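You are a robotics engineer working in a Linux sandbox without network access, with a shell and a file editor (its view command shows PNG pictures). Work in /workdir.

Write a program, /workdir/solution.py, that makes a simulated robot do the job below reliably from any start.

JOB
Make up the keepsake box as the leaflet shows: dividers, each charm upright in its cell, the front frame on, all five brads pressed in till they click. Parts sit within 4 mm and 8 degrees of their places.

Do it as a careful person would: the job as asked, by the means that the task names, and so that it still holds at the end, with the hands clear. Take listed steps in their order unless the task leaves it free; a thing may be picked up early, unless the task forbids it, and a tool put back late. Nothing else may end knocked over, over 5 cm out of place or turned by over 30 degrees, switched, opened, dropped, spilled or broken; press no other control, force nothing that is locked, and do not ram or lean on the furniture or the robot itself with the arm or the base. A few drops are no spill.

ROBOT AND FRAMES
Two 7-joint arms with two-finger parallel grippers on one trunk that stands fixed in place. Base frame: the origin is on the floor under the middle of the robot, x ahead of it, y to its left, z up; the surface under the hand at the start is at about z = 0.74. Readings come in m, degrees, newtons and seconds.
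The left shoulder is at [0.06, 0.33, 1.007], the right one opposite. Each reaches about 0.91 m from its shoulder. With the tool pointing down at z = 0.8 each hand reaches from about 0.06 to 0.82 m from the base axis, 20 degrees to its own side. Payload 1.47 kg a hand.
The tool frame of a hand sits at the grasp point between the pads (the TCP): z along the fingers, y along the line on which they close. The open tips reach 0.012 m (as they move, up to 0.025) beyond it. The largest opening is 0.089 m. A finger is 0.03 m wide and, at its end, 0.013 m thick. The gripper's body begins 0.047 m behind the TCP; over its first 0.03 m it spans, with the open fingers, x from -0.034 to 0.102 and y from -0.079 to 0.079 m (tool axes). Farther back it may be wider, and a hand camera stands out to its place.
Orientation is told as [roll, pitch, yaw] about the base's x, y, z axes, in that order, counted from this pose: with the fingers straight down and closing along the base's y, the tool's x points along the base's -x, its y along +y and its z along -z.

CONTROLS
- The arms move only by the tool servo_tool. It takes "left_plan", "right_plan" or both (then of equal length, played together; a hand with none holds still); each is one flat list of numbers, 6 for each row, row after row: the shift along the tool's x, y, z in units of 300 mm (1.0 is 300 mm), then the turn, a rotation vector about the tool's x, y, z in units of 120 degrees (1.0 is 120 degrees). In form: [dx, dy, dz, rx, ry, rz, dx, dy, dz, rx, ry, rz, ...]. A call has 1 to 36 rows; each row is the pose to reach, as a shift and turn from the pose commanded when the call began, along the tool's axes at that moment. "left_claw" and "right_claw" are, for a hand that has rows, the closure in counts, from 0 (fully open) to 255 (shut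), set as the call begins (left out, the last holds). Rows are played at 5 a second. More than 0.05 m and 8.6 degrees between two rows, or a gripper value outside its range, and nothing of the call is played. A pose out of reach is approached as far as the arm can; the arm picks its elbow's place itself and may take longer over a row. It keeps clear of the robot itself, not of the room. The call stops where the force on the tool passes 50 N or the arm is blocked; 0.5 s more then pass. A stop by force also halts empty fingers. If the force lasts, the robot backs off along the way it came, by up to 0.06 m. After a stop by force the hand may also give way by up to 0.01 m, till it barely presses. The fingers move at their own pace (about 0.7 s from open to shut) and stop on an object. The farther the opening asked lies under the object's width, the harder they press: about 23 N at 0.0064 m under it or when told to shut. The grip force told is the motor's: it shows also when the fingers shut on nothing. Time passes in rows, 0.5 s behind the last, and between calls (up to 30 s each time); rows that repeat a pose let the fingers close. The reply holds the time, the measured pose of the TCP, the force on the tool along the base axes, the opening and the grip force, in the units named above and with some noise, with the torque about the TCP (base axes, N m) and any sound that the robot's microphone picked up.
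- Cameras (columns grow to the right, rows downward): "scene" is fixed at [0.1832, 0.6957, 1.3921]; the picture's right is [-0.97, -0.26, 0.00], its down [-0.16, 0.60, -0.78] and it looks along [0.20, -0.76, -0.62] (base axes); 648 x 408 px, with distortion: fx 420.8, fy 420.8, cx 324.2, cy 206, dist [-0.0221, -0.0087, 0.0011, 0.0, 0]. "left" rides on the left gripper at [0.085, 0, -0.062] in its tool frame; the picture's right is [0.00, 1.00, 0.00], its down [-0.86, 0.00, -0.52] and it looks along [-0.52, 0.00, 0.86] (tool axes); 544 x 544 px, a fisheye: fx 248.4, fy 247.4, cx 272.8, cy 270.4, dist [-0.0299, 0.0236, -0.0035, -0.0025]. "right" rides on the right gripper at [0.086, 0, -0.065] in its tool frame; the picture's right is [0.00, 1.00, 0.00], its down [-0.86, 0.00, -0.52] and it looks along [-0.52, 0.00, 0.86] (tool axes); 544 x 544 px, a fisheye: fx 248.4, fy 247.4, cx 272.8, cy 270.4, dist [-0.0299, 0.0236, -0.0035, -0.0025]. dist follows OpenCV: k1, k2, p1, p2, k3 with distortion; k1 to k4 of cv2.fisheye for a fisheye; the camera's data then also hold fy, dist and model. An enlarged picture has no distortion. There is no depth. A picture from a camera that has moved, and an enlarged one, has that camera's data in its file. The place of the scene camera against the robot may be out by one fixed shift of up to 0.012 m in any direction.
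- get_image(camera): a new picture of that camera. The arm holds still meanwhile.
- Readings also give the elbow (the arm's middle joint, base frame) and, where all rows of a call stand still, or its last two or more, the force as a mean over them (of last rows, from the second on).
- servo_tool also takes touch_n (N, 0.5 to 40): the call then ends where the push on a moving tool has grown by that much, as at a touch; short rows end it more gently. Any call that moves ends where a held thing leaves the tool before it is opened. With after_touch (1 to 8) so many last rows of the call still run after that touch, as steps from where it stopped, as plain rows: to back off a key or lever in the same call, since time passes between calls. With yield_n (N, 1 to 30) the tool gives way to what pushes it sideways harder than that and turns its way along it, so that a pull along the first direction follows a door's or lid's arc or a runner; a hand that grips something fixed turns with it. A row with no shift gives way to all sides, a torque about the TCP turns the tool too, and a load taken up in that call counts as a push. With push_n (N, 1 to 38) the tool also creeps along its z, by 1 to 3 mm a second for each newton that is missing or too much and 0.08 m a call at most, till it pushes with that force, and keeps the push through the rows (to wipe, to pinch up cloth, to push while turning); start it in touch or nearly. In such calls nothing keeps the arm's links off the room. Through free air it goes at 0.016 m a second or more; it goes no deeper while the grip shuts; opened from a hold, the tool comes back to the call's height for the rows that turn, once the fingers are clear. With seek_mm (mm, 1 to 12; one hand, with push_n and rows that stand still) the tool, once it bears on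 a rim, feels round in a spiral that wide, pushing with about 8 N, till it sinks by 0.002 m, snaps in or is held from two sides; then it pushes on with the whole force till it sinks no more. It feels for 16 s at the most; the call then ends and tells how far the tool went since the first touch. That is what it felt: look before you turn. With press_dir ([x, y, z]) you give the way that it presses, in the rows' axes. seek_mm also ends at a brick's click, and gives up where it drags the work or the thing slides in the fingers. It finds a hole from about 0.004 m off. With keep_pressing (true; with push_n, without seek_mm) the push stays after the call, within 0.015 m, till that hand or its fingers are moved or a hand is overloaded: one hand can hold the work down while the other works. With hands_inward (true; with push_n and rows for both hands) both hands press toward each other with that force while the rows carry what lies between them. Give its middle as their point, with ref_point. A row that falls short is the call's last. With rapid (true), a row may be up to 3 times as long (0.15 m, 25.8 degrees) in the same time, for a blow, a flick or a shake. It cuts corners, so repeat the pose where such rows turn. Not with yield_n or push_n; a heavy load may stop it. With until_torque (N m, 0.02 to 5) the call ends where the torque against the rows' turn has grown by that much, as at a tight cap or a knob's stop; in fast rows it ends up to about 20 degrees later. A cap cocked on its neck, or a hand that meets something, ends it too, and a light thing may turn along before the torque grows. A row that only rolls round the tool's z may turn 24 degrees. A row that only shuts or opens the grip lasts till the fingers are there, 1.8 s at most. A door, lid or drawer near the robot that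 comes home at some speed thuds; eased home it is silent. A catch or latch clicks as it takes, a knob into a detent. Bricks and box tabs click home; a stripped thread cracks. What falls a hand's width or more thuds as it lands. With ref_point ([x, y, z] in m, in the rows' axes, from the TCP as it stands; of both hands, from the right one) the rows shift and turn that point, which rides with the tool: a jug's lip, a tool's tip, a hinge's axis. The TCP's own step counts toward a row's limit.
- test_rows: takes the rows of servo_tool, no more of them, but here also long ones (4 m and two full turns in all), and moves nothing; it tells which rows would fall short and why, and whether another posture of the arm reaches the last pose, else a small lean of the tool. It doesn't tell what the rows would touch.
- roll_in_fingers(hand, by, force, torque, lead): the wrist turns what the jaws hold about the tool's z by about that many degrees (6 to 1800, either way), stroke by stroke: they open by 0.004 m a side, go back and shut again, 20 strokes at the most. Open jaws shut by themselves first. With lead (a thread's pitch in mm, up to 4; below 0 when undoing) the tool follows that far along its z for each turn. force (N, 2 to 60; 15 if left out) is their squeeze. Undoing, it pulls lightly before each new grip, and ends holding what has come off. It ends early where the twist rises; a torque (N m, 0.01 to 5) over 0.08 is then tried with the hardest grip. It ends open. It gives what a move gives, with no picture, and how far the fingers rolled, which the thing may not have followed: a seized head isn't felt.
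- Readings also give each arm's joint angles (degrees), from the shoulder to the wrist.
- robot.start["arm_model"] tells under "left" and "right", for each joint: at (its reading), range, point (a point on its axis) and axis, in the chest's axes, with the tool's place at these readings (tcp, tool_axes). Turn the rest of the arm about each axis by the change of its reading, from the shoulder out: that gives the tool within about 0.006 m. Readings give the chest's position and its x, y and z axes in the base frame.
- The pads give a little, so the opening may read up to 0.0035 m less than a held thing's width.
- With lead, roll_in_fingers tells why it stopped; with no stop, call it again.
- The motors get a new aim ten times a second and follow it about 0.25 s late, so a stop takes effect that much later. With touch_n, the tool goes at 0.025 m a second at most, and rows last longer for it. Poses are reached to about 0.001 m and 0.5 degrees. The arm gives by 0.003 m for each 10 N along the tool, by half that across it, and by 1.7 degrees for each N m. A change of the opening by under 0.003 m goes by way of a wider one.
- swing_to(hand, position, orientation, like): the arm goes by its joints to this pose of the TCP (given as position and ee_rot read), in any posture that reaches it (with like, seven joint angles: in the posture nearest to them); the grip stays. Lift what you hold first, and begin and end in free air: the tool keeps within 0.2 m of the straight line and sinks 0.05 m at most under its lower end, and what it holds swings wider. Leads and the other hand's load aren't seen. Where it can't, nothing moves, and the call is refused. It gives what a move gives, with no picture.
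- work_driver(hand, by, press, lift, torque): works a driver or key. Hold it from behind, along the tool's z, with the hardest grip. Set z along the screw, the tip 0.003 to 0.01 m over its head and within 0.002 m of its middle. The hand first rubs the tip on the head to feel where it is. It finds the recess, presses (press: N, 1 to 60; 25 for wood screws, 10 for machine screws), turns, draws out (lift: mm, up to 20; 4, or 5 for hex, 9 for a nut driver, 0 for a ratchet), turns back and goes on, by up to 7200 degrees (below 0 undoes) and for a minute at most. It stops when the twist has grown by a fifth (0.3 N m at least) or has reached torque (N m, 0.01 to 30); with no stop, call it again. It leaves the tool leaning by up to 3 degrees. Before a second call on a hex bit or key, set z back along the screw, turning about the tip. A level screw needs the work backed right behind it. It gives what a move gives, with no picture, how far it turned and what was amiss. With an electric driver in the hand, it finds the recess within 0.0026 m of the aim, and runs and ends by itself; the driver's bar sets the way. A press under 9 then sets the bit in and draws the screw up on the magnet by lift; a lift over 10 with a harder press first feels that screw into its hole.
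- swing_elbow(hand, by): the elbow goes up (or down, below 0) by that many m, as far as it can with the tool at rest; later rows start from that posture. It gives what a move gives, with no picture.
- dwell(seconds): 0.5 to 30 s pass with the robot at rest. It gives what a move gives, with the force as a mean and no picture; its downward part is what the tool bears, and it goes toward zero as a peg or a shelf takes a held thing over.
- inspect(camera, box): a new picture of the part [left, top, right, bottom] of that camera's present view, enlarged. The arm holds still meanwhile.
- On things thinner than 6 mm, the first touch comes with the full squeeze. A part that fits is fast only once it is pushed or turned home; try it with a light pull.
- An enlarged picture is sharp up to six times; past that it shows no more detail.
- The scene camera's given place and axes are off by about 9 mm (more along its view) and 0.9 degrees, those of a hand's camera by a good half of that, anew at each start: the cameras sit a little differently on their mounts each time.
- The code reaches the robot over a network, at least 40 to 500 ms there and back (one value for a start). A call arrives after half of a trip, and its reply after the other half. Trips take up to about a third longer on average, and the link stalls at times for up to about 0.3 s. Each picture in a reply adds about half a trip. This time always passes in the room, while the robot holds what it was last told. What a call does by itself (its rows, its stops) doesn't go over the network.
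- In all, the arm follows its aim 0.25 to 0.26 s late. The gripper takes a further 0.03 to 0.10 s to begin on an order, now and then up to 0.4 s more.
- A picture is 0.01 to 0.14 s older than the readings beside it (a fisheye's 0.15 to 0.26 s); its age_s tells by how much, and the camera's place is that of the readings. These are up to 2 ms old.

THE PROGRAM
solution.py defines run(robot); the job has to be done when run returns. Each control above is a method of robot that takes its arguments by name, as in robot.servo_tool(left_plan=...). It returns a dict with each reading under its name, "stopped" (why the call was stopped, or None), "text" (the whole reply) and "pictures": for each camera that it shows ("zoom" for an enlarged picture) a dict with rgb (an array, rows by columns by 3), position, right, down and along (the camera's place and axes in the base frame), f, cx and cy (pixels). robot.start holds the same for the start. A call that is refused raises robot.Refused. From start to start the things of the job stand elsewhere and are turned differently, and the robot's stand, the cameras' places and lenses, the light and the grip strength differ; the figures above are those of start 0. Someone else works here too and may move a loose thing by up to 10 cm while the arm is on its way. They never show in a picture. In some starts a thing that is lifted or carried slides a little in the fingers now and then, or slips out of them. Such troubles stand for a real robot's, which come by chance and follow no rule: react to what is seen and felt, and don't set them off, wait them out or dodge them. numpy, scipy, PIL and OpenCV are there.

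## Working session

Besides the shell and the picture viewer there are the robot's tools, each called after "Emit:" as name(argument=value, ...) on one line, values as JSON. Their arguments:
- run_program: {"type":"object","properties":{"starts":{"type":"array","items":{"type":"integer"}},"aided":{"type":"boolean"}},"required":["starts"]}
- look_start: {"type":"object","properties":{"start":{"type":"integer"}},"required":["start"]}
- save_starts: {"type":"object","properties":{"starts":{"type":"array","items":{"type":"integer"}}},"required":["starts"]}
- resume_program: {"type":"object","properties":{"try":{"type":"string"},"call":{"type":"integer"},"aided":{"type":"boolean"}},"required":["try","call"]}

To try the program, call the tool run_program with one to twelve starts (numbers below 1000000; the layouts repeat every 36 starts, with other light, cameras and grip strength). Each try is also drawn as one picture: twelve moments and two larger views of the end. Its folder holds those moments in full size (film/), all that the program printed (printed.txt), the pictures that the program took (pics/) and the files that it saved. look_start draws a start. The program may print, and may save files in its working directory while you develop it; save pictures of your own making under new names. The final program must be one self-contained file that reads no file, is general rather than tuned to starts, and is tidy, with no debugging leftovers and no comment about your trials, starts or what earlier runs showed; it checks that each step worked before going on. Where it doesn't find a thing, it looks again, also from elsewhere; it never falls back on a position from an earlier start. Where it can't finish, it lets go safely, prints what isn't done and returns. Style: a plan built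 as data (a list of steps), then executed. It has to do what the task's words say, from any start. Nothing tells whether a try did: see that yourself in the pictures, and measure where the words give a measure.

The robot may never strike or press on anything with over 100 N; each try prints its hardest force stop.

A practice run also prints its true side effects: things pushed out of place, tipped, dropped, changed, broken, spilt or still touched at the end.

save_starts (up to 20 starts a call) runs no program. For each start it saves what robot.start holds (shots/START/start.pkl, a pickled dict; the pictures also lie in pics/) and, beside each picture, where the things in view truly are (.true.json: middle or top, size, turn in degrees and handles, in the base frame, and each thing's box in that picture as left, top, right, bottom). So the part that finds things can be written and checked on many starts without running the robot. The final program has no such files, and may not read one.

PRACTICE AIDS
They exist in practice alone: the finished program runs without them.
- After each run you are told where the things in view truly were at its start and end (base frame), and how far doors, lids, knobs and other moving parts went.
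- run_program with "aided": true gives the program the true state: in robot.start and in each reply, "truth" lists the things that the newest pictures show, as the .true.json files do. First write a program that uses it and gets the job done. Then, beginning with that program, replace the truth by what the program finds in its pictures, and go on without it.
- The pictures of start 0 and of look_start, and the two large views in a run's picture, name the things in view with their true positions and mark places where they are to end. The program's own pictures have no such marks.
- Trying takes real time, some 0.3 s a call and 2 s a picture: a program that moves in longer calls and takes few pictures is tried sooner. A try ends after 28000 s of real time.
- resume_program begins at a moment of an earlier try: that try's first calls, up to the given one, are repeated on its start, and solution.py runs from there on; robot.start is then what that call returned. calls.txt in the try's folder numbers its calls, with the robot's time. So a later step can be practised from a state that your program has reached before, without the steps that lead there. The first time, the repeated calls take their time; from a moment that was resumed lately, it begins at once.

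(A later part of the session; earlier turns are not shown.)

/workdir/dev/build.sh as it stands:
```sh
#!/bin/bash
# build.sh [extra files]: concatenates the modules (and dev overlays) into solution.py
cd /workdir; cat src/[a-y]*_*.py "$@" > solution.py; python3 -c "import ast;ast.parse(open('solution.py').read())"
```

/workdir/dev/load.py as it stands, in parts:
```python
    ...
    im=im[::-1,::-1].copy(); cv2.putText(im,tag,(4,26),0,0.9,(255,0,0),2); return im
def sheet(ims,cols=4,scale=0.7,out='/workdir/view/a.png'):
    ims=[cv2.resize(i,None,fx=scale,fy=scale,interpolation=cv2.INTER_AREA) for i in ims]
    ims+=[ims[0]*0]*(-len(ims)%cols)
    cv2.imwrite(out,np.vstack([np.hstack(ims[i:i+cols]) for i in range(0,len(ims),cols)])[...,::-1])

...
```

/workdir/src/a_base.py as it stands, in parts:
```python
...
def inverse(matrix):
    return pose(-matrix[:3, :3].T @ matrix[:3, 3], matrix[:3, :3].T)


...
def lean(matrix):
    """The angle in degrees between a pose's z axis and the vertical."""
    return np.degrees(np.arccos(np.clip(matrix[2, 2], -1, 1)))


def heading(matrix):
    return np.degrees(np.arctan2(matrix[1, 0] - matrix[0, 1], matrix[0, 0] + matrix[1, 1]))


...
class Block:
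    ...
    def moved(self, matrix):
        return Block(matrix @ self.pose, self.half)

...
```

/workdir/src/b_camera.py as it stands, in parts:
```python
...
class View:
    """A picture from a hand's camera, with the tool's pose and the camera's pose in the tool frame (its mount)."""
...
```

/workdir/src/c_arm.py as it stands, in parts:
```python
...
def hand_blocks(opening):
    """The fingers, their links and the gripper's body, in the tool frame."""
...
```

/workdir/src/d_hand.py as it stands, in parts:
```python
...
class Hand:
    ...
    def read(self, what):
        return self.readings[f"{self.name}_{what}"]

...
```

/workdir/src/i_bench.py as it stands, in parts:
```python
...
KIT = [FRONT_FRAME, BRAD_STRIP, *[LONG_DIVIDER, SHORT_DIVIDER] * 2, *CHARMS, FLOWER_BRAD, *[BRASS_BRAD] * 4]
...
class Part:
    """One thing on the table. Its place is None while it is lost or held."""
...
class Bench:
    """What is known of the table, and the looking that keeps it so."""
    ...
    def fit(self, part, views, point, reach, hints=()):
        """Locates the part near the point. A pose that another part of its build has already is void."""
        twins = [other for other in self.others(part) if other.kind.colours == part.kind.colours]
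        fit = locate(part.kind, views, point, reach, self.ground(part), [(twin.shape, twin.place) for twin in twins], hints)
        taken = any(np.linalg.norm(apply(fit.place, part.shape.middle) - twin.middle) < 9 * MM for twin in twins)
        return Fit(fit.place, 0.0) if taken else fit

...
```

Emit:
run_program(starts=[0])

```text
start 0: the program crashed; ended at 67 s after 42 calls; force stops 0; side effects: none; picture: runs/013_start0/film.png
truly, at the start (base frame, m): long divider middle [0.299, -0.23, 0.756], turned -90.0 degrees; long divider middle [0.257, -0.23, 0.756], turned -90.0 degrees; short divider middle [0.299, 0.005, 0.756], turned -90.0 degrees; short divider middle [0.257, 0.005, 0.756], turned -90.0 degrees; blue snowflake mount middle [0.657, -0.338, 0.753], turned -46.0 degrees; yellow balloon mount middle [0.365, -0.155, 0.762], turned -90.0 degrees; green bird mount middle [0.496, -0.438, 0.753], turned 26.0 degrees; pink cat mount middle [0.279, -0.363, 0.76], turned 101.0 degrees; red heart mount middle [0.583, -0.25, 0.758], turned 154.0 degrees; cream birdcage mount middle [0.447, -0.326, 0.762], turned -92.0 degrees; teal key mount middle [0.385, -0.431, 0.753], turned 43.0 degrees; purple flower mount middle [0.505, -0.142, 0.762], turned 170.0 degrees; orange camera mount middle [0.359, -0.234, 0.762], turned 76.0 degrees; front frame middle [0.443, 0.248, 0.757], turned -90.0 degrees; brass brad middle [0.281, 0.34, 0.766], turned -90.0 degrees; brass brad middle [0.281, 0.293, 0.766], turned -90.0 degrees
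truly, at the end (base frame, m): long divider middle [0.299, -0.23, 0.756], turned -90.0 degrees; long divider middle [0.257, -0.23, 0.756], turned -90.0 degrees; short divider middle [0.299, 0.005, 0.756], turned -90.0 degrees; short divider middle [0.257, 0.005, 0.756], turned -90.0 degrees; blue snowflake mount middle [0.657, -0.338, 0.753], turned -46.0 degrees; yellow balloon mount middle [0.365, -0.155, 0.762], turned -90.0 degrees; green bird mount middle [0.496, -0.438, 0.753], turned 26.0 degrees; pink cat mount middle [0.279, -0.363, 0.76], turned 101.0 degrees; red heart mount middle [0.583, -0.25, 0.758], turned 154.0 degrees; cream birdcage mount middle [0.447, -0.326, 0.762], turned -92.0 degrees; teal key mount middle [0.385, -0.431, 0.753], turned 43.0 degrees; purple flower mount middle [0.505, -0.142, 0.762], turned 170.0 degrees; orange camera mount middle [0.359, -0.234, 0.762], turned 76.0 degrees; front frame middle [0.443, 0.248, 0.757], turned -90.0 degrees; brass brad middle [0.281, 0.34, 0.766], turned -90.0 degrees; brass brad middle [0.281, 0.293, 0.766], turned -90.0 degrees
Traceback (most recent call last):
  File "solution.py", line 1897, in run
    try: _run(robot)
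         ~~~~^^^^^^^
  File "solution.py", line 1802, in run
    step.action(bench, step)
    ~~~~~~~~~~~^^^^^^^^^^^^^
  File "solution.py", line 1834, in g
    try: r = f(*a, **k)
             ~^^^^^^^^^
  File "solution.py", line 1685, in find_the_parts
    bench.search(bench.parts)
    ~~~~~~~~~~~~^^^^^^^^^^^^^
  File "solution.py", line 1429, in search
    for part in self.sweep(hand, point, missing, keen):
                ~~~~~~~~~~^^^^^^^^^^^^^^^^^^^^^^^^^^^^
  File "solution.py", line 1834, in g
    try: r = f(*a, **k)
             ~^^^^^^^^^
  File "solution.py", line 1450, in sweep
    doubtful += [part] * (fit.agreement < 0.72 or lean(fit.place) > 1 or kind.clicks)
                ~~~~~~~^~~~~~~~~~~~~~~~~~~~~~~~~~~~~~~~~~~~~~~~~~~~~~~~~~~~~~~~~~~~~~
TypeError: can't multiply sequence by non-int of type 'numpy.bool'
```

```bash
cd /workdir; cat runs/013_start0/log.txt | head -90 | cut -c1-200; python3 - <<'E'
def sub(f,a,b):
    s=open(f).read(); assert s.count(a)==1,(f,a,s.count(a)); open(f,'w').write(s.replace(a,b))
sub('src/i_bench.py','''                    doubtful += [part] * (fit.agreement < 0.72 or lean(fit.place) > 1 or kind.clicks)
''','''                    if fit.agreement < 0.72 or lean(fit.place) > 1 or kind.clicks:
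                        doubtful.append(part)
''')
E
dev/build.sh dev/trace.py
```

```text
   0.0 c0    find_the_box #### find the box
   1.0 c2     =spot_box 3.60 cpu 0.8
   8.7 c6      =spot_box 3.60 cpu 1.1
   8.7 c7      =fit_holes [5] (-4.2 -3.6 -0.1 h-0.0 l0.0) mis 0.05 cpu 0.0
  15.9 c11     =fit_holes [5, 5] (-3.2 -8.1 -1.0 h0.1 l0.0) mis 0.09 cpu 0.0
  23.8 c15     =fit_holes [5, 5, 5] (-3.5 -8.4 -0.1 h0.2 l0.0) mis 0.08 cpu 0.0
  28.1 c19     =fit_holes [5, 5, 5, 5] (-3.5 -8.4 -0.0 h0.2 l0.0) mis 0.09 cpu 0.1
  28.1 c19    =calibrate right box [0.4378 0.0051 0.749 ] 0.19 mount [ 89.4145   1.3963 -65.6172] white [209.4118 206.1728 194.5205] cpu 4.8
  38.3 c23     =spot_box 3.08 cpu 0.9
  38.3 c24     =fit_holes [5] (8.4 5.5 -5.0 h-0.3 l0.0) mis 0.05 cpu 0.0
  45.0 c28     =fit_holes [5, 5] (1.1 -1.8 -4.4 h-0.3 l0.1) mis 0.05 cpu 0.0
  53.0 c32     =fit_holes [5, 5, 5] (0.1 -0.1 0.3 h-0.2 l0.1) mis 0.08 cpu 0.0
  57.3 c36     =fit_holes [5, 5, 5, 5] (0.3 -0.2 -0.2 h-0.2 l0.1) mis 0.19 cpu 0.1
  57.3 c36    =calibrate left box [0.4381 0.0049 0.7488] -0.02 mount [ 94.3189  -5.543  -74.4955] white [227.0588 209.2593 195.2055] cpu 4.2
  57.3 c36   find_the_parts #### find the parts
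  61.2 c38    sweep left (-90.1 320.0 0.0 h0.0 l0.0) keen False v12
  61.2 c39     cand front frame 0.87 (6.1 240.8 6.0 h0.0 l0.0)
  61.2 c40     =fit front frame v[13] q 0.82 (4.8 242.8 0.1 h-0.0 l0.0) cpu 0.9
  61.2 c40     cand brad strip 0.61 (-158.7 244.9 11.0 h0.0 l0.0)
  61.2 c41     =fit brad strip v[14] q 0.78 (-156.9 241.1 0.2 h179.9 l0.0) cpu 0.8
  61.2 c41     cand flower brad 0.67 (-140.1 234.9 23.7 h0.0 l0.0)
  61.2 c42     =fit flower brad v[15] q 0.80 (-140.6 234.8 20.0 h-16.0 l6.1) cpu 0.4
  61.2 c42   !!CRASH Traceback (most recent call last):
  File "solution.py", line 1897, in run
    try: _run(robot)
         ~~~~^^^^^^^
  File "solution.py", line 1802, in run
    step.action(bench, step)
    ~~~~~~~~~~~^^^^^^^^^^^^^
  File "solution.py", line 1834, in g
    try: r = f(*a, **k)
             ~^^^^^^^^^
  File "solution.py", line 1685, in find_the_parts
    bench.search(bench.parts)
    ~~~~~~~~~~~~^^^^^^^^^^^^^
  File "solution.py", line 1429, in search
    for part in self.sweep(hand, point, missing, keen):
                ~~~~~~~~~~^^^^^^^^^^^^^^^^^^^^^^^^^^^^
  File "solution.py", line 1834, in g
    try: r = f(*a, **k)
             ~^^^^^^^^^
  File "solution.py", line 1450, in sweep
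    doubtful += [part] * (fit.agreement < 0.72 or lean(fit.place) > 1 or kind.clicks)
                ~~~~~~~^~~~~~~~~~~~~~~~~~~~~~~~~~~~~~~~~~~~~~~~~~~~~~~~~~~~~~~~~~~~~~
TypeError: can't multiply sequence by non-int of type 'numpy.bool'
```

Emit:
run_program(starts=[0])

```text
start 0: the program ran to its end; ended at 731 s after 407 calls; force stops 0; side effects: none; picture: runs/014_start0/film.png
truly, at the start (base frame, m): long divider middle [0.299, -0.23, 0.756], turned -90.0 degrees; long divider middle [0.257, -0.23, 0.756], turned -90.0 degrees; short divider middle [0.299, 0.005, 0.756], turned -90.0 degrees; short divider middle [0.257, 0.005, 0.756], turned -90.0 degrees; blue snowflake mount middle [0.657, -0.338, 0.753], turned -46.0 degrees; yellow balloon mount middle [0.365, -0.155, 0.762], turned -90.0 degrees; green bird mount middle [0.496, -0.438, 0.753], turned 26.0 degrees; pink cat mount middle [0.279, -0.363, 0.76], turned 101.0 degrees; red heart mount middle [0.583, -0.25, 0.758], turned 154.0 degrees; cream birdcage mount middle [0.447, -0.326, 0.762], turned -92.0 degrees; teal key mount middle [0.385, -0.431, 0.753], turned 43.0 degrees; purple flower mount middle [0.505, -0.142, 0.762], turned 170.0 degrees; orange camera mount middle [0.359, -0.234, 0.762], turned 76.0 degrees; front frame middle [0.443, 0.248, 0.757], turned -90.0 degrees; brass brad middle [0.281, 0.34, 0.766], turned -90.0 degrees; brass brad middle [0.281, 0.293, 0.766], turned -90.0 degrees
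truly, at the end (base frame, m): long divider middle [0.411, 0.008, 0.761], turned -89.0 degrees; long divider middle [0.254, -0.23, 0.756], turned -90.0 degrees; short divider middle [0.452, 0.006, 0.756], turned 91.0 degrees; short divider middle [0.467, -0.233, 0.756], turned -180.0 degrees; blue snowflake mount middle [0.657, -0.338, 0.753], turned -46.0 degrees; yellow balloon mount middle [0.362, -0.155, 0.762], turned -90.0 degrees; green bird mount middle [0.496, -0.438, 0.753], turned 26.0 degrees; pink cat mount middle [0.277, -0.365, 0.76], turned 100.0 degrees; red heart mount middle [0.583, -0.25, 0.758], turned 154.0 degrees; cream birdcage mount middle [0.444, -0.326, 0.762], turned -92.0 degrees; teal key mount middle [0.385, -0.431, 0.753], turned 43.0 degrees; purple flower mount middle [0.502, -0.142, 0.762], turned 170.0 degrees; orange camera mount middle [0.356, -0.234, 0.762], turned 76.0 degrees; front frame middle [0.441, 0.248, 0.757], turned -90.0 degrees; brass brad middle [0.279, 0.34, 0.766], turned -90.0 degrees; brass brad middle [0.279, 0.293, 0.766], turned -90.0 degrees
```

```bash
cd /workdir; sed -n '15,175p' runs/014_start0/log.txt | cut -c1-230
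```

```text
  60.9 c40    =calibrate left box [0.438  0.0049 0.7489] -0.11 mount [ 94.2961  -5.376  -74.5265] white [224.7059 206.1728 191.7808] cpu 8.1
  60.9 c40   find_the_parts #### find the parts
  65.8 c42    sweep left (-90.6 319.8 0.0 h0.1 l0.0) keen False v14
  65.8 c43     cand front frame 0.88 (5.7 240.8 6.0 h0.1 l0.0)
  65.8 c44     =fit front frame v[15] q 0.81 (4.2 242.8 0.0 h0.1 l0.0) cpu 0.7
  65.8 c44     cand brad strip 0.61 (-159.1 242.5 11.0 h0.1 l0.0)
  65.8 c45     =fit brad strip v[16] q 0.78 (-157.3 240.8 0.0 h-180.0 l0.0) cpu 1.0
  65.8 c45     cand flower brad 0.68 (-140.5 234.7 23.7 h0.1 l0.0)
  65.8 c46     =fit flower brad v[17] q 0.81 (-141.5 235.3 20.6 h38.8 l15.0) cpu 0.8
  65.8 c46     cand brass brad 0.82 (-158.9 288.0 21.4 h0.1 l0.0)
  65.8 c47     =fit brass brad v[18] q 0.98 (-155.1 290.4 27.1 h0.1 l0.0) cpu 0.3
  65.8 c47     cand brass brad 0.79 (-158.7 193.0 21.4 h0.1 l0.0)
  65.8 c48     =fit brass brad v[19] q 0.98 (-155.0 198.1 27.1 h0.3 l0.0) cpu 0.3
  65.8 c48     cand brass brad 0.79 (-159.0 334.7 21.4 h0.1 l0.0)
  65.8 c49     =fit brass brad v[20] q 0.91 (-155.1 336.5 27.1 h0.0 l0.0) cpu 0.2
  65.8 c49    =sweep ['flower brad', 'brass brad', 'brass brad', 'brass brad'] cpu 8.5
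  80.9 c55    =fit flower brad v[21, 22] q 0.83 (-140.3 235.7 20.8 h41.9 l5.6) cpu 1.9
  88.0 c61    =fit brass brad v[23, 24] q 0.86 (-157.6 287.8 22.2 h0.1 l0.0) cpu 0.2
  93.2 c67    =fit brass brad v[25, 26] q 0.88 (-157.3 194.0 22.6 h1.2 l0.0) cpu 0.2
  98.9 c73    =fit brass brad v[27, 28] q 0.84 (-157.6 334.8 22.2 h0.1 l0.0) cpu 0.2
 102.9 c75    sweep left (-90.2 99.8 0.0 h0.1 l0.0) keen False v29
 102.9 c76     cand long divider 0.65 (-138.6 -9.7 8.7 h0.1 l0.0)
 102.9 c77     =fit long divider v[30] q 0.67 (-139.3 -12.3 -0.0 h0.0 l0.0) cpu 4.5
 102.9 c77     cand short divider 0.71 (-181.7 1.3 5.2 h0.1 l0.0)
 102.9 c78     =fit short divider v[31] q 0.93 (-181.3 -0.4 -0.0 h90.1 l0.0) cpu 0.8
 102.9 c78     cand birdcage charm 0.24 (-42.0 188.3 7.5 h0.1 l0.0)
 102.9 c78     cand brass brad 0.76 (-158.6 148.0 21.4 h0.1 l0.0)
 102.9 c79     =fit brass brad v[32] q 0.94 (-154.7 148.0 27.1 h-0.2 l0.0) cpu 0.2
 102.9 c79    =sweep ['long divider', 'brass brad'] cpu 8.2
 117.3 c85    =fit long divider v[33, 34] q 0.66 (-138.9 -12.2 0.0 h-0.0 l0.0) cpu 8.8
 133.8 c91    =fit brass brad v[35, 36] q 0.86 (-157.2 146.7 22.3 h0.1 l0.0) cpu 0.1
 136.9 c93    sweep left (-89.7 -140.2 0.0 h0.1 l0.0) keen False v37
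 136.9 c94     cand long divider 0.66 (-139.9 -235.8 8.7 h0.1 l0.0)
 136.9 c95     =fit long divider v[38] q 0.91 (-138.5 -235.0 -0.0 h0.0 l0.0) cpu 0.8
 136.9 c95     cand short divider 0.55 (-182.9 -223.7 5.2 h0.1 l0.0)
 136.9 c96     =fit short divider v[39] q 0.93 (-180.3 -223.1 1.2 h90.0 l1.6) cpu 0.7
 136.9 c96     cand balloon charm 0.91 (-73.0 -160.1 7.5 h0.1 l0.0)
 136.9 c97     =fit balloon charm v[40] q 0.86 (-72.5 -160.1 0.0 h0.2 l0.0) cpu 0.5
 136.9 c97     cand birdcage charm 0.24 (-108.0 -183.5 7.5 h0.1 l0.0)
 136.9 c97     cand flower charm 0.78 (60.3 -146.6 7.5 h0.1 l0.0)
 136.9 c98     =fit flower charm v[41] q 0.85 (67.8 -146.8 0.0 h80.5 l0.0) cpu 0.5
 136.9 c98     cand camera charm 0.66 (-79.5 -236.8 7.5 h0.1 l0.0)
 136.9 c99     =fit camera charm v[42] q 0.86 (-78.4 -239.3 -0.0 h165.9 l0.0) cpu 0.5
 136.9 c99    =sweep ['short divider'] cpu 5.0
 148.7 c105   =fit short divider v[43, 44] q 0.89 (-180.3 -223.3 -0.5 h90.2 l0.8) cpu 0.8
 152.2 c107   sweep left (-89.3 -380.2 0.0 h0.1 l0.0) keen False v45
 152.2 c108    cand bird charm 0.78 (50.9 -443.2 7.5 h0.1 l0.0)
 152.2 c109    =fit bird charm v[46] q 0.90 (62.0 -444.4 -12.4 h116.2 l1.7) cpu 0.4
 152.2 c109    cand cat charm 0.81 (-157.6 -363.6 7.5 h0.1 l0.0)
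 152.2 c110    =fit cat charm v[47] q 0.85 (-158.1 -364.7 -2.0 h-169.5 l16.1) cpu 0.8
 152.2 c110    cand birdcage charm 0.74 (7.3 -335.0 7.5 h0.1 l0.0)
 152.2 c111    =fit birdcage charm v[48] q 0.77 (9.7 -331.2 1.9 h-1.3 l3.1) cpu 11.3
 152.2 c111    cand key charm 0.80 (-54.2 -435.1 7.5 h0.1 l0.0)
 152.2 c112    =fit key charm v[49] q 0.88 (-51.9 -436.6 -9.0 h133.2 l0.0) cpu 0.4
 152.2 c112   =sweep ['bird charm', 'cat charm', 'birdcage charm'] cpu 13.8
 176.5 c119   =fit bird charm v[50, 51] q 0.86 (58.7 -443.3 -8.1 h115.7 l1.7) cpu 0.3
 182.4 c125   =fit cat charm v[52, 53] q 0.86 (-158.1 -365.0 -1.1 h-169.4 l16.1) cpu 0.3
 188.6 c131   =fit birdcage charm v[54, 55] q 0.89 (10.0 -331.0 1.2 h-1.6 l0.2) cpu 0.3
 191.7 c133   sweep right (160.7 -379.7 0.0 h0.1 l0.0) keen False v56
 191.7 c134    cand snowflake charm 0.64 (220.7 -342.9 7.5 h0.1 l0.0)
 191.7 c135    =fit snowflake charm v[57] q 0.98 (219.7 -343.5 -9.0 h43.5 l0.0) cpu 0.3
 191.7 c135    cand heart charm 0.58 (143.8 -258.1 7.5 h0.1 l0.0)
 191.7 c136    =fit heart charm v[58] q 0.92 (143.0 -255.1 -4.4 h-116.1 l8.8) cpu 0.4
 191.7 c136   =sweep ['heart charm'] cpu 1.1
 200.0 c142   =fit heart charm v[59, 60] q 0.81 (143.1 -254.6 -3.0 h-115.8 l8.8) cpu 0.3
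 200.0 c142  install #### far long divider
 200.0 c142   =choose_move right w 5 slant 0->0 final True goal (24.5 0.0 5.0 h0.0 l0.0) tip [0.  0.  3.5] cpu 0.1
 200.0 c142   pick long divider (-138.9 -12.2 0.0 h-0.0 l0.0)
 205.0 c145    hoverfit v61 q 0.73 (-138.9 -12.3 0.0 h-0.1 l0.0)
 208.8 c146      > r servo_tool {'touch_n': 4.0} tool (-138.6 -12.9 29.1 h90.2 l0.1) w 17.5 F [0.2, 0.2, 0.0]  []
 212.7 c148   =pick True w 4.6 cpu 0.1
 215.3 c152   hold v[62, 63] q [np.float64(0.65), np.float64(0.66), np.float64(0.65), np.float64(0.66), np.float64(0.65), np.float64(0.65), np.float64(0.58), np.float64(0.54), np.float64(0.54), np.float64(0.59), np.float64(0.49), 
 215.3 c152    =fit_holes [3] (0.1 0.1 -0.1 h-0.1 l0.0) mis 0.12 cpu 0.0
 215.3 c152   =box_in_place v63 True cpu 1.6
 215.3 c152   =release_pose tool (24.3 -0.6 34.2 h90.2 l0.2) lift 0 cpu 0.0
 220.7 c154     > r servo_tool {'touch_n': 4.0} tool (24.1 0.0 62.7 h90.3 l0.1) w 4.6 F [-0.6, 0.7, 0.2]  []
 223.9 c155     > r servo_tool {'touch_n': 4.0} tool (23.8 -0.5 33.9 h90.3 l0.1) w 4.6 F [-0.3, -0.5, -0.1]  []
 223.9 c155   let_go 
 233.2 c163   =fit long divider v[64, 65] q 0.74 (24.3 13.2 5.0 h-179.8 l0.0) cpu 7.6
 233.2 c163  !!PRINT far long divider: the long divider does not sit right
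 233.2 c163  free_hands 
 233.2 c163  install #### far long divider
 233.2 c163   =choose_move right w 5 slant 0->0 final True goal (24.5 0.0 5.0 h0.0 l0.0) tip [0.  0.  3.5] cpu 0.1
 233.2 c163   pick long divider (24.3 13.2 5.0 h-179.8 l0.0)
 244.9 c166    hoverfit v66 q 0.86 (24.5 13.2 5.0 h-179.8 l0.0)
 248.6 c167      > r servo_tool {'touch_n': 4.0} tool (24.3 13.4 33.9 h-89.8 l0.2) w 16.8 F [-0.1, 0.4, 0.8]  []
 252.2 c169   =pick True w 4.7 cpu 0.2
 258.6 c173   hold v[67, 68] q [np.float64(0.64), np.float64(0.68), np.float64(0.68), np.float64(0.64), np.float64(0.69), np.float64(0.69), np.float64(0.69), np.float64(0.55), np.float64(0.58), np.float64(0.56), np.float64(0.52), 
 258.6 c173    =fit_holes [3] (-0.0 0.0 -0.1 h0.0 l0.0) mis 0.16 cpu 0.0
 258.6 c173   =box_in_place v68 True cpu 1.7
 258.6 c173   =release_pose tool (24.4 -0.1 33.9 h90.1 l0.3) lift 0 cpu 0.0
 264.1 c175     > r servo_tool {'touch_n': 4.0} tool (23.5 0.0 61.0 h90.2 l0.2) w 4.7 F [-0.1, -0.3, -0.7]  []
 267.3 c176     > r servo_tool {'touch_n': 4.0} tool (24.1 0.0 34.2 h90.2 l0.2) w 4.7 F [-0.4, -0.3, -0.3]  []
 267.3 c176   let_go 
 276.3 c184   =fit long divider v[69, 70] q 0.76 (23.3 0.2 3.0 h-0.0 l0.0) cpu 8.2
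 276.3 c184  install #### near long divider
 276.3 c184   =choose_move left w 5 slant 0->0 final True goal (-24.5 0.0 5.0 h0.0 l0.0) tip [0.  0.  3.5] cpu 0.1
 276.3 c184   pick long divider (-138.5 -235.0 -0.0 h0.0 l0.0)
 294.1 c188    hoverfit v71 q 0.87 (-138.4 -235.2 -0.0 h-0.0 l0.1)
 297.9 c189      > l servo_tool {'touch_n': 4.0} tool (-138.4 -235.0 28.4 h90.2 l0.1) w 17.6 F [-0.8, -0.8, 0.5]  []
 301.7 c191   =pick True w 5.0 cpu 0.2
 304.7 c195   hold v[72, 73] q [np.float64(0.78)] moved [-0.2 -0.1  0.1] [-0.4 -0.1  0.3]
 304.7 c195    =fit_holes [4] (0.1 -0.0 -0.0 h0.1 l0.0) mis 0.08 cpu 0.0
 304.7 c195   =box_in_place v73 True cpu 1.8
 304.7 c195   =release_pose tool (-24.8 -0.6 33.8 h90.2 l0.5) lift 0 cpu 0.0
 309.4 c197     > l servo_tool {'touch_n': 4.0} tool (-24.8 -0.1 62.0 h90.4 l0.6) w 5.0 F [0.0, 0.5, -0.4]  []
 311.8 c198     > l servo_tool {'touch_n': 4.0} tool (-24.5 -0.7 46.8 h90.4 l0.6) w 5.0 F [0.2, 0.3, -1.0] stopped in row 9 (left hand): the force on the tool changed by as much as was asked; the commanded pose now li []
 330.1 c199     > l servo_tool {'push_n': 6, 'seek_mm': 2.5} tool (-26.3 -1.5 32.7 h90.3 l0.6) w 5.3 F [1.7, -1.8, 4.8]  ['the left tool went since the first touch: [-0.002, -0.0009, -0.0007]']
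 330.1 c199   let_go 
 339.7 c207   =fit long divider v[74, 75] q 0.88 (-26.3 -0.3 4.9 h0.0 l0.3) cpu 0.9
 339.7 c207  install #### left short divider
 339.7 c207   =choose_move left w 5 slant 0->0 final True goal (0.0 28.5 5.0 h0.0 l0.0) tip [0.  0.  3.5] cpu 0.1
 339.7 c207   pick short divider (-181.3 -0.4 -0.0 h90.1 l0.0)
 344.7 c210    hoverfit v76 q 0.92 (-180.9 -0.2 -0.0 h90.1 l0.1)
 348.4 c211      > l servo_tool {'touch_n': 4.0} tool (-181.5 0.8 28.9 h90.2 l0.3) w 16.7 F [0.4, -0.1, 1.0]  []
 352.3 c213      > l servo_tool {} tool (-181.1 0.4 83.8 h90.2 l0.3) w 0.0 F [0.4, 1.1, 0.5] stopped in row 8 (left hand): the held thing left the tool; the commanded pose is now the measured one []
 352.3 c213  !!PRINT left short divider: the short divider slipped out of the fingers
 352.3 c213  free_hands 
 352.3 c213  install #### left short divider
 354.5 c215   sweep left (-181.1 0.4 0.0 h0.1 l0.0) keen False v77
 354.5 c216    cand short divider 0.74 (-179.4 0.4 5.2 h0.1 l0.0)
 354.5 c217    =fit short divider v[78] q 0.95 (-181.0 0.2 -0.0 h90.0 l0.0) cpu 0.8
 354.5 c217   =sweep [] cpu 1.3
 354.5 c217   =choose_move left w 5 slant 0->0 final True goal (0.0 28.5 5.0 h0.0 l0.0) tip [0.  0.  3.5] cpu 0.1
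 354.5 c217   pick short divider (-181.0 0.2 -0.0 h90.0 l0.0)
 358.8 c220    hoverfit v79 q 0.95 (-180.9 0.2 -0.0 h90.0 l0.1)
 362.6 c221      > l servo_tool {'touch_n': 4.0} tool (-181.0 0.0 28.5 h90.2 l0.2) w 16.9 F [0.1, -0.4, -0.5]  []
 366.5 c223      > l servo_tool {} tool (-179.5 -0.3 84.1 h90.2 l0.3) w 0.1 F [0.2, 0.3, 0.2] stopped in row 8 (left hand): the held thing left the tool; the commanded pose is now the measured one []
 366.5 c223  !!PRINT left short divider: the short divider slipped out of the fingers
 366.5 c223  free_hands 
 366.5 c223  install #### left short divider
 368.6 c225   sweep left (-179.5 -0.3 0.0 h0.1 l0.0) keen False v80
 368.6 c226    cand short divider 0.40 (-189.5 1.4 5.2 h0.1 l0.0)
 368.6 c227    =fit short divider v[81] q 0.78 (-187.9 1.2 -1.7 h90.1 l0.0) cpu 3.6
 368.6 c227   =sweep [] cpu 4.0
 368.6 c227   =choose_move left w 5 slant 0->0 final True goal (0.0 28.5 5.0 h0.0 l0.0) tip [0.  0.  3.5] cpu 0.1
 368.6 c227   pick short divider (-187.9 1.2 -1.7 h90.1 l0.0)
 375.5 c230    hoverfit v82 q 0.75 (-187.8 1.2 -1.7 h90.1 l0.0)
 379.1 c231      > l servo_tool {'touch_n': 4.0} tool (-187.7 1.9 26.3 h90.1 l0.1) w 17.2 F [-0.2, -0.4, -1.0]  []
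 382.9 c233   =pick True w 5.0 cpu 0.1
 386.9 c237   hold v[83, 84] q [np.float64(0.83)] moved [0.3 0.1 0. ] [-0.2 -0.6  0.1]
 386.9 c237    =fit_holes [3] (-4.3 -1.2 -0.0 h-0.1 l0.0) mis 0.07 cpu 0.0
 386.9 c237    move_box (-4.3 -1.2 -0.0 h-0.1 l0.0)
 386.9 c237   =box_in_place v84 True cpu 2.0
 386.9 c237   =release_pose tool (0.4 28.8 34.1 h0.3 l1.0) lift 0 cpu 0.0
 391.9 c239     > l servo_tool {'touch_n': 4.0} tool (0.5 28.9 61.3 h0.4 l0.8) w 5.0 F [-0.1, -0.2, -0.3]  []
 395.0 c240     > l servo_tool {'touch_n': 4.0} tool (0.4 29.0 39.4 h0.4 l0.8) w 5.0 F [-0.2, 1.2, 0.7] stopped in row 12 (left hand): the force on the tool changed by as much as was asked; the commanded pose now l []
 412.2 c241     > l servo_tool {'push_n': 6, 'seek_mm': 2.5} tool (-1.8 28.4 37.8 h-0.6 l1.2) w 5.3 F [-1.3, -1.9, 6.2]  ['the left tool went since the first touch: [-0.0025, -0.0005, -0.0014]']
 416.1 c246   hold v[85, 86] q [np.float64(0.84)] moved [ 0.3 -0.   0. ] [-0.2 -0.5 -0.1]
 416.1 c246    =fit_holes [3] (-4.0 1.9 -0.0 h-0.1 l0.0) mis 0.10 cpu 0.0
 416.1 c246    move_box (-4.0 1.9 -0.0 h-0.1 l0.0)
 416.1 c246   =box_in_place v86 True cpu 2.0
 416.1 c246   =release_pose tool (0.9 28.9 34.1 h0.2 l1.5) lift 0 cpu 0.0
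 421.0 c248     > l servo_tool {'touch_n': 4.0} tool (-0.8 31.7 58.6 h0.2 l1.3) w 4.8 F [-0.2, -0.3, 0.3]  []
 422.9 c249     > l servo_tool {'touch_n': 4.0} tool (-0.9 30.9 48.7 h0.2 l1.3) w 4.8 F [-0.6, -0.3, -0.1] stopped in row 7 (left hand): the force on the tool changed by as much as was asked; the commanded pose now li []
 440.2 c250     > l servo_tool {'push_n': 6, 'seek_mm': 2.5} tool (-2.8 32.7 43.5 h0.4 l2.3) w 4.8 F [-1.8, 1.2, 6.0]  ['the left tool went since the first touch: [-0.0023, 0.0017, -0.0037]']
 443.8 c255   hold v[87, 88] q [np.float64(0.84)] moved [-0.4  0.1 -0. ] [-0.   0.3  0.2]
 443.8 c255    =fit_holes [3] (7.5 1.2 -0.0 h-0.7 l0.0) mis 0.07 cpu 0.0
 443.8 c255    move_box (7.5 1.2 -0.0 h-0.7 l0.0)
 443.8 c255   =box_in_place v88 True cpu 2.0
 443.8 c255   =release_pose tool (0.3 28.8 34.1 h0.4 l1.3) lift 0 cpu 0.0
```

```bash
cd /workdir; cat >> dev/load.py <<'E'

def rv(run,n):
    d=pickle.load(open(glob.glob(f'/workdir/runs/{run}*/v{n:03d}.pkl')[0],'rb')); p=dict(d['picture'],rgb=cv2.imdecode(d['jpg'],1))
    v=View(p,d['tool'],d['mount'],d['white'],[b.moved(d['tool']) for b in hand_blocks(d['opening'])]); v.meta=d; v.n=n; return v
def benchof(v):
    b=Bench.__new__(Bench); b.parts=[Part(k,p,seated=s) for k,p,s in zip(KIT,v.meta['parts'],v.meta['seated'])]; b.box,b.home=v.meta['box'],v.meta['home']; return b
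def rel(v,p):
    e=inverse(v.meta['box'])@p; return '(%.1f %.1f %.1f h%.1f l%.1f)'%(*(e[:3,3]*1000),heading(e),lean(e))
E
cat > dev/show.py <<'E'
# show.py RUN n n n ... : contact sheet of the logged views (no heavy imports)
import sys,glob,pickle,cv2,numpy as np
run=sys.argv[1]; ims=[]
for n in sys.argv[2:]:
    if n.startswith('r'): run=n[1:]; continue
    d=pickle.load(open(glob.glob(f'/workdir/runs/{run}*/v{int(n):03d}.pkl')[0],'rb')) ; im=cv2.imdecode(d['jpg'],1)[::-1,::-1,::-1].copy()
    im=cv2.resize(im,(400,400),interpolation=cv2.INTER_AREA); cv2.putText(im,n,(4,22),0,0.7,(0,0,255),2); ims.append(im)
c=min(4,len(ims)); ims+=[ims[0]*0]*(-len(ims)%c)
cv2.imwrite('/workdir/view/a.png',np.vstack([np.hstack(ims[i:i+c]) for i in range(0,len(ims),c)]))
E
python3 dev/show.py 014 75 76 77 78 79 80 81 82; sed -n '176,215p' runs/014_start0/log.txt | cut -c1-200; sed -n '208,234p' runs/014_start0/calls.txt | cut -c1-200
```

```text
 448.6 c257     > l servo_tool {'touch_n': 4.0} tool (0.4 28.0 61.7 h0.5 l1.6) w 4.8 F [0.1, -0.4, 0.4]  []
 450.9 c258     > l servo_tool {'touch_n': 4.0} tool (1.6 27.0 48.1 h0.6 l1.2) w 5.1 F [-0.8, 0.2, 0.7] stopped in row 9 (left hand): the force on the tool changed by as much as was asked; the command
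 454.5 c259     > l servo_tool {'push_n': 6, 'seek_mm': 2.5} tool (3.2 27.5 38.7 h1.2 l4.4) w 5.0 F [0.2, 0.4, 1.1] stopped in row 5 (left hand): it sank and bears again, or is held from two sides; th
 456.5 c260  !!PRINT left short divider: the short divider does not go into its place
 456.5 c260  free_hands 
 456.5 c260   put_aside 
 456.5 c260    =release_pose tool (34.9 -241.0 29.1 h1.3 l1.3) lift 0 cpu 0.0
 456.5 c260    set_down 
 459.9 c263     hold v[89] q [np.float64(0.97)] moved [-0.2  0.1 -0. ] [0.  0.5 0. ]
 459.9 c263     =release_pose tool (34.6 -241.1 29.1 h1.4 l1.0) lift 0 cpu 0.0
 463.9 c264       > l servo_tool {'touch_n': 4.0} tool (35.7 -241.4 28.4 h1.3 l1.0) w 5.0 F [-0.2, 0.5, 0.9]  []
 463.9 c264     let_go 
 473.6 c272     =fit short divider v[90, 91] q 0.94 (34.0 -241.6 0.1 h1.2 l0.0) cpu 0.8
 473.6 c272  install #### left short divider
 473.6 c272   =choose_move left w 5 slant 0->0 final True goal (-0.0 28.5 5.0 h0.0 l0.0) tip [0.  0.  3.5] cpu 0.1
 473.6 c272   pick short divider (34.0 -241.6 0.1 h1.2 l0.0)
 478.1 c275    hoverfit v92 q 0.94 (33.7 -241.6 0.1 h1.3 l0.0)
 481.8 c276      > l servo_tool {'touch_n': 4.0} tool (33.3 -241.6 29.1 h-178.7 l0.2) w 16.9 F [-0.3, 0.1, -0.9]  []
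 485.8 c278   =pick True w 4.8 cpu 0.1
 489.0 c282   hold v[93, 94] q [np.float64(0.79)] moved [-0.1 -0.1  0.1] [-0.4  0.2  0.2]
 489.0 c282    =fit_holes [4] (0.9 1.1 -0.1 h0.1 l0.0) mis 0.13 cpu 0.0
 489.0 c282    move_box (0.9 1.1 -0.1 h0.1 l0.0)
 489.0 c282   =box_in_place v94 True cpu 1.6
 489.0 c282   =release_pose tool (-0.2 28.3 34.1 h-179.8 l0.5) lift 0 cpu 0.0
 493.5 c284     > l servo_tool {'touch_n': 4.0} tool (0.4 28.8 62.5 h-179.7 l0.6) w 4.8 F [-0.3, -0.2, 0.1]  []
 496.5 c285     > l servo_tool {'touch_n': 4.0} tool (0.0 27.9 39.4 h-179.7 l0.5) w 4.8 F [0.1, 0.0, 1.1] stopped in row 12 (left hand): the force on the tool changed by as much as was asked; the comm
 513.7 c286     > l servo_tool {'push_n': 6, 'seek_mm': 2.5} tool (-0.0 26.0 39.0 h-179.8 l0.4) w 4.8 F [2.6, 0.4, 4.9]  ['the left tool went since the first touch: [-0.0003, -0.0021, -0.0003]']
 517.5 c291   hold v[95, 96] q [np.float64(0.82)] moved [-0.1 -0.   0.1] [-0.3  0.2  0. ]
 517.5 c291    =fit_holes [4] (-2.0 -1.5 -0.0 h0.2 l0.0) mis 0.10 cpu 0.0
 517.5 c291    move_box (-2.0 -1.5 -0.0 h0.2 l0.0)
 517.5 c291   =box_in_place v96 True cpu 1.5
 517.5 c291   =release_pose tool (-0.0 28.2 34.2 h-179.8 l0.9) lift 0 cpu 0.0
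 522.0 c293     > l servo_tool {'touch_n': 4.0} tool (-1.6 27.0 59.6 h-179.9 l0.7) w 4.8 F [0.4, 0.0, -0.2]  []
 524.0 c294     > l servo_tool {'touch_n': 4.0} tool (-1.0 27.0 48.6 h-179.9 l0.7) w 4.8 F [0.4, 0.5, 0.3] stopped in row 7 (left hand): the force on the tool changed by as much as was asked; the comm
 527.1 c295     > l servo_tool {'push_n': 6, 'seek_mm': 2.5} tool (-2.0 27.8 39.1 h-179.8 l0.7) w 4.8 F [0.2, 0.3, 0.6] stopped in row 5 (left hand): it sank and bears again, or is held from two sides
 531.0 c300   hold v[97, 98] q [np.float64(0.84)] moved [-0. -0.  0.] [-0.3 -0.  -0. ]
 531.0 c300    =fit_holes [4] (-1.0 0.1 -0.1 h0.1 l0.0) mis 0.07 cpu 0.0
 531.0 c300    move_box (-1.0 0.1 -0.1 h0.1 l0.0)
 531.0 c300   =box_in_place v98 True cpu 1.4
 531.0 c300   =release_pose tool (-0.0 28.0 34.2 h-179.8 l1.1) lift 0 cpu 0.0
208 343.1 s swing_to
209 344.7 s servo_tool
210 344.9 s inspect
211 348.4 s servo_tool
212 350.0 s servo_tool
213 352.3 s servo_tool
214 353.7 s swing_to
215 354.5 s servo_tool
216 354.6 s get_image
217 355.1 s inspect
218 357.4 s swing_to
219 358.8 s servo_tool
220 358.9 s inspect
221 362.6 s servo_tool
222 364.0 s servo_tool
223 366.5 s servo_tool
224 367.8 s swing_to
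225 368.6 s servo_tool
226 368.7 s get_image
227 369.3 s inspect
228 374.3 s swing_to
229 375.5 s servo_tool
230 375.6 s inspect
231 379.1 s servo_tool
232 380.7 s servo_tool
233 382.9 s servo_tool
234 386.1 s servo_tool
```

View /workdir/view/a.png

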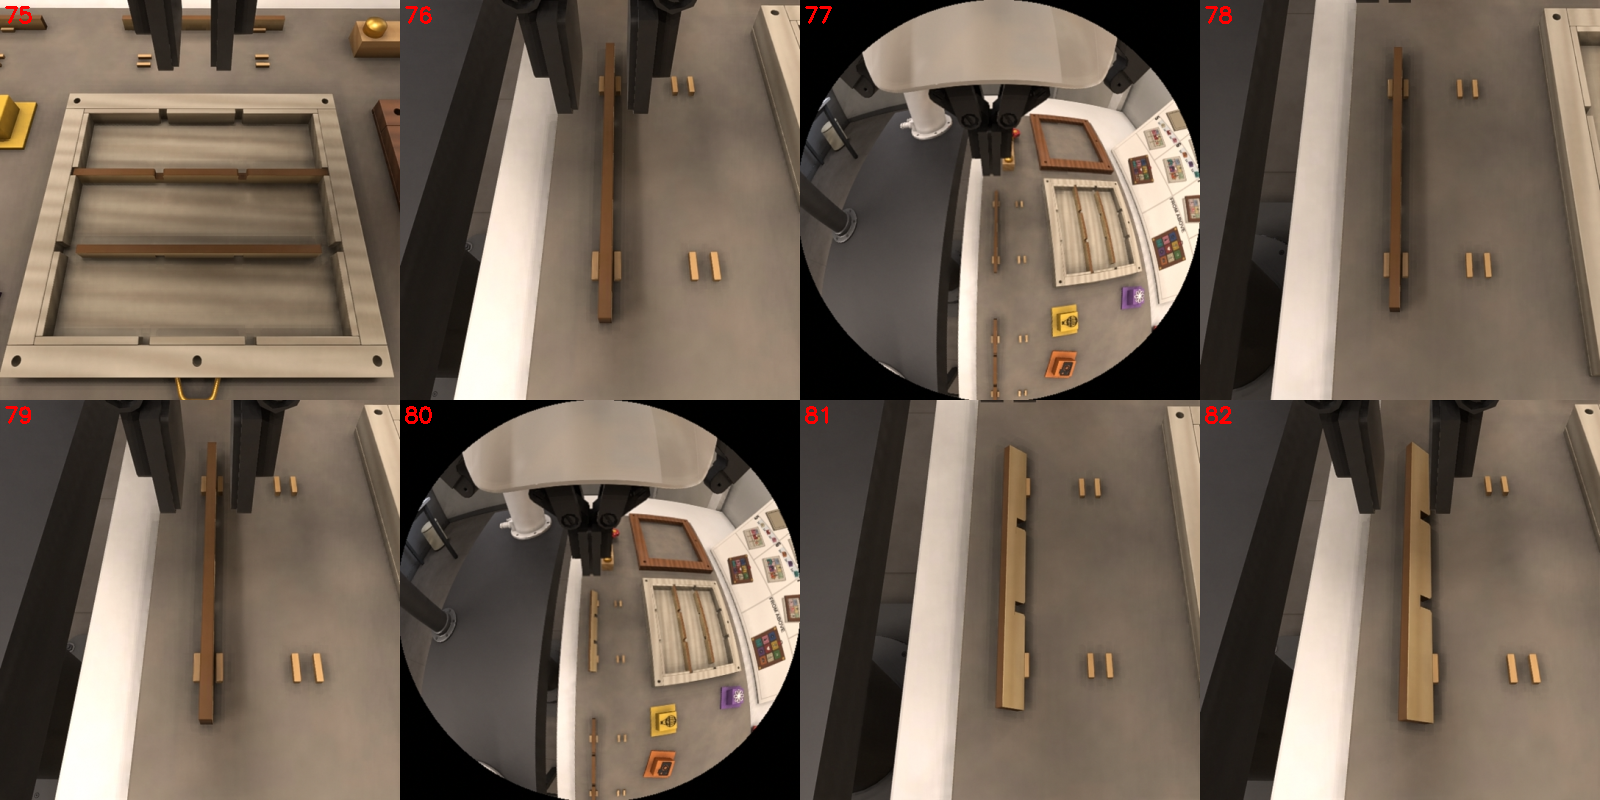

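```bash
cd /workdir; sed -n '216,400p' runs/014_start0/log.txt | grep -v -e fit_holes -e release_pose -e box_in_place | cut -c1-210; ls runs/014_start0 | head; python3 dev/show.py 014 83 84 85 89 93 95 99 100
```

```text
 535.3 c302     > l servo_tool {'touch_n': 4.0} tool (1.5 27.5 61.3 h-179.8 l1.2) w 4.8 F [0.2, 0.4, 0.6]  []
 537.4 c303     > l servo_tool {'touch_n': 4.0} tool (0.7 28.0 49.4 h-179.9 l1.2) w 4.8 F [0.0, 0.5, -0.8] stopped in row 7 (left hand): the force on the tool changed by as much as was asked; the commanded pose
 540.6 c304     > l servo_tool {'push_n': 6, 'seek_mm': 2.5} tool (-0.3 27.9 38.7 h-179.6 l0.8) w 4.8 F [0.2, -0.4, 1.0] stopped in row 5 (left hand): it sank and bears again, or is held from two sides; the com
 542.6 c305  !!PRINT left short divider: the short divider does not go into its place
 542.6 c305  free_hands 
 542.6 c305   put_aside 
 542.6 c305    set_down 
 546.0 c308     hold v[99] q [np.float64(0.89)] moved [ 0.   0.1 -0. ] [-0.2 -0.3 -0. ]
 550.0 c309       > l servo_tool {'touch_n': 4.0} tool (35.6 -242.1 29.5 h-179.2 l0.9) w 4.8 F [-0.4, -1.5, 1.6]  []
 550.0 c309     let_go 
 558.9 c317     =fit short divider v[100, 101] q 0.94 (36.9 -241.1 0.1 h0.8 l0.0) cpu 0.9
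 558.9 c317  install #### left short divider
 558.9 c317   =choose_move left w 5 slant 0->0 final True goal (0.0 28.5 5.0 h0.0 l0.0) tip [0.  0.  3.5] cpu 0.1
 558.9 c317   pick short divider (36.9 -241.1 0.1 h0.8 l0.0)
 563.5 c320    hoverfit v102 q 0.96 (36.7 -241.2 0.2 h0.9 l0.0)
 567.1 c321      > l servo_tool {'touch_n': 4.0} tool (36.8 -241.2 29.4 h-179.3 l0.1) w 16.4 F [0.2, 0.1, -0.1]  []
 570.8 c323   =pick True w 4.9 cpu 0.1
 574.0 c327   hold v[103, 104] q [np.float64(0.79)] moved [-0.1 -0.1  0.1] [-0.4  0.   0.4]
 574.0 c327    move_box (0.7 0.3 -0.1 h0.2 l0.0)
 578.6 c329     > l servo_tool {'touch_n': 4.0} tool (-0.4 27.6 62.4 h-179.9 l0.5) w 4.9 F [-0.2, -0.6, -0.8]  []
 580.6 c330     > l servo_tool {'touch_n': 4.0} tool (1.0 28.5 50.0 h-179.8 l0.5) w 4.9 F [0.3, 0.3, 0.2] stopped in row 7 (left hand): the force on the tool changed by as much as was asked; the commanded pose 
 583.8 c331     > l servo_tool {'push_n': 6, 'seek_mm': 2.5} tool (0.2 29.0 38.5 h-179.7 l0.8) w 4.9 F [0.8, -0.8, 1.2] stopped in row 5 (left hand): it sank and bears again, or is held from two sides; the comm
 587.6 c336   hold v[105, 106] q [np.float64(0.81)] moved [-0.2 -0.   0. ] [-0.3  0.   0.1]
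 587.6 c336    move_box (0.6 1.1 -0.1 h0.3 l0.0)
 591.8 c338     > l servo_tool {'touch_n': 4.0} tool (0.3 28.4 61.6 h-179.7 l0.5) w 4.9 F [-0.3, -0.5, -0.2]  []
 594.0 c339     > l servo_tool {'touch_n': 4.0} tool (0.9 27.6 48.6 h-179.6 l0.5) w 4.9 F [-0.2, -0.8, -0.2] stopped in row 8 (left hand): the force on the tool changed by as much as was asked; the commanded po
 597.2 c340     > l servo_tool {'push_n': 6, 'seek_mm': 2.5} tool (0.8 28.3 37.9 h-179.7 l0.8) w 4.9 F [0.2, 0.7, 0.8] stopped in row 5 (left hand): it sank and bears again, or is held from two sides; the comma
 601.0 c345   hold v[107, 108] q [np.float64(0.85)] moved [-0.2  0.   0. ] [-0.2 -0.   0.1]
 601.0 c345    move_box (1.0 0.5 -0.1 h0.2 l0.0)
 604.9 c347     > l servo_tool {'touch_n': 4.0} tool (1.0 27.8 62.5 h-179.4 l0.6) w 4.9 F [-1.1, 0.4, -0.2]  []
 607.3 c348     > l servo_tool {'touch_n': 4.0} tool (1.0 27.9 46.4 h-179.4 l0.6) w 4.9 F [0.7, -0.9, -1.3] stopped in row 9 (left hand): the force on the tool changed by as much as was asked; the commanded pos
 610.2 c349     > l servo_tool {'push_n': 6, 'seek_mm': 2.5} tool (0.6 27.9 37.8 h-179.5 l0.5) w 4.9 F [-0.4, 0.0, 0.4] stopped in row 5 (left hand): it sank and bears again, or is held from two sides; the comm
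 612.2 c350  !!PRINT left short divider: the short divider does not go into its place
 612.2 c350  free_hands 
 612.2 c350   put_aside 
 612.2 c350    set_down 
 615.6 c353     hold v[109] q [np.float64(0.85)] moved [-0.2  0.1 -0. ] [-0.1  0.   0. ]
 619.8 c354       > l servo_tool {'touch_n': 4.0} tool (30.3 -244.0 31.4 h179.9 l0.9) w 4.9 F [0.5, 0.3, -0.3] stopped in row 16 (left hand): the force on the tool changed by as much as was asked; the commanded
 619.8 c354     let_go 
 629.0 c362     =fit short divider v[110, 111] q 0.93 (30.6 -243.4 0.2 h-0.2 l0.0) cpu 0.8
 629.0 c362  install #### left short divider
 629.0 c362   =choose_move left w 5 slant 0->0 final True goal (-0.0 28.5 5.0 h0.0 l0.0) tip [0.  0.  3.5] cpu 0.1
 629.0 c362   pick short divider (30.6 -243.4 0.2 h-0.2 l0.0)
 633.6 c365    hoverfit v112 q 0.96 (30.4 -243.6 0.2 h-0.2 l0.1)
 637.3 c366      > l servo_tool {'touch_n': 4.0} tool (30.6 -243.5 28.7 h179.9 l0.1) w 16.8 F [-0.2, -0.1, 0.4]  []
 640.9 c368   =pick True w 4.6 cpu 0.2
 644.1 c372   hold v[113, 114] q [np.float64(0.79)] moved [-0.1 -0.1  0.1] [-0.4 -0.1  0.2]
 644.1 c372    move_box (0.8 0.2 -0.1 h0.2 l0.0)
 648.6 c374     > l servo_tool {'touch_n': 4.0} tool (-0.0 29.5 60.7 h-179.8 l0.5) w 4.6 F [-0.6, 0.4, -0.4]  []
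 650.8 c375     > l servo_tool {'touch_n': 4.0} tool (0.7 28.2 48.1 h-179.7 l0.6) w 4.6 F [0.2, -0.2, -0.3] stopped in row 8 (left hand): the force on the tool changed by as much as was asked; the commanded pos
 669.0 c376     > l servo_tool {'push_n': 6, 'seek_mm': 2.5} tool (0.3 25.9 37.7 h179.7 l0.7) w 5.0 F [1.1, 1.1, 4.3]  ['the left tool went since the first touch: [-0.0006, -0.0029, -0.0003]']
 672.8 c381   hold v[115, 116] q [np.float64(0.79)] moved [-0.2 -0.   0.1] [-0.3  0.1  0. ]
 672.8 c381    move_box (-1.0 -2.7 -0.0 h0.5 l0.0)
 677.0 c383     > l servo_tool {'touch_n': 4.0} tool (-0.3 25.6 59.0 h-179.4 l0.6) w 5.1 F [-0.4, 0.7, -0.4]  []
 679.0 c384     > l servo_tool {'touch_n': 4.0} tool (0.6 24.8 49.3 h-179.4 l0.5) w 5.1 F [0.4, 2.1, 1.6] stopped in row 7 (left hand): the force on the tool changed by as much as was asked; the commanded pose 
 684.2 c385     > l servo_tool {'push_n': 6, 'seek_mm': 2.5} tool (1.0 26.4 40.7 h-178.7 l4.0) w 5.1 F [0.3, 0.4, 0.5] stopped in row 5 (left hand): it sank and bears again, or is held from two sides; the comma
 687.9 c390   hold v[117, 118] q [np.float64(0.8)] moved [0.1 0.1 0. ] [-0.3 -0.6 -0.1]
 692.5 c392     > l servo_tool {'touch_n': 4.0} tool (0.1 28.7 61.4 h179.9 l1.3) w 5.1 F [0.7, 0.5, 0.0]  []
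 694.4 c393     > l servo_tool {'touch_n': 4.0} tool (0.3 27.8 49.8 h179.9 l1.3) w 5.1 F [0.2, 0.7, 1.2] stopped in row 7 (left hand): the force on the tool changed by as much as was asked; the commanded pose n
 712.5 c394     > l servo_tool {'push_n': 6, 'seek_mm': 2.5} tool (-1.1 27.5 37.6 h-179.3 l1.3) w 5.1 F [0.5, -2.7, 4.4]  ['the left tool went since the first touch: [-0.0016, -0.0004, -0.0003]']
 714.5 c395  !!PRINT left short divider: the short divider does not go into its place
 714.5 c395  free_hands 
 714.5 c395   put_aside 
 714.5 c395    set_down 
 717.9 c398     hold v[119] q [np.float64(0.9)] moved [-0.   0.1  0. ] [-0.2 -0.3  0. ]
 721.9 c399       > l servo_tool {'touch_n': 4.0} tool (25.5 -239.5 27.6 h179.3 l1.7) w 4.9 F [-0.4, -0.5, 2.3]  []
 721.9 c399     let_go 
 730.6 c407     =fit short divider v[120, 121] q 0.94 (26.2 -238.7 0.1 h-0.7 l0.0) cpu 0.6
 730.6 c407  !!PRINT Not done: left short divider, right short divider, snowflake charm, balloon charm, bird charm, cat charm, heart charm, birdcage charm, key charm, flower charm, camera charm, check the divid
 730.6 c407  !!END cpu 127 pictures 121 done 4/24
calls.txt
film
film.png
log.txt
pics
printed.txt
solution.py
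v001.pkl
v002.pkl
v003.pkl
```

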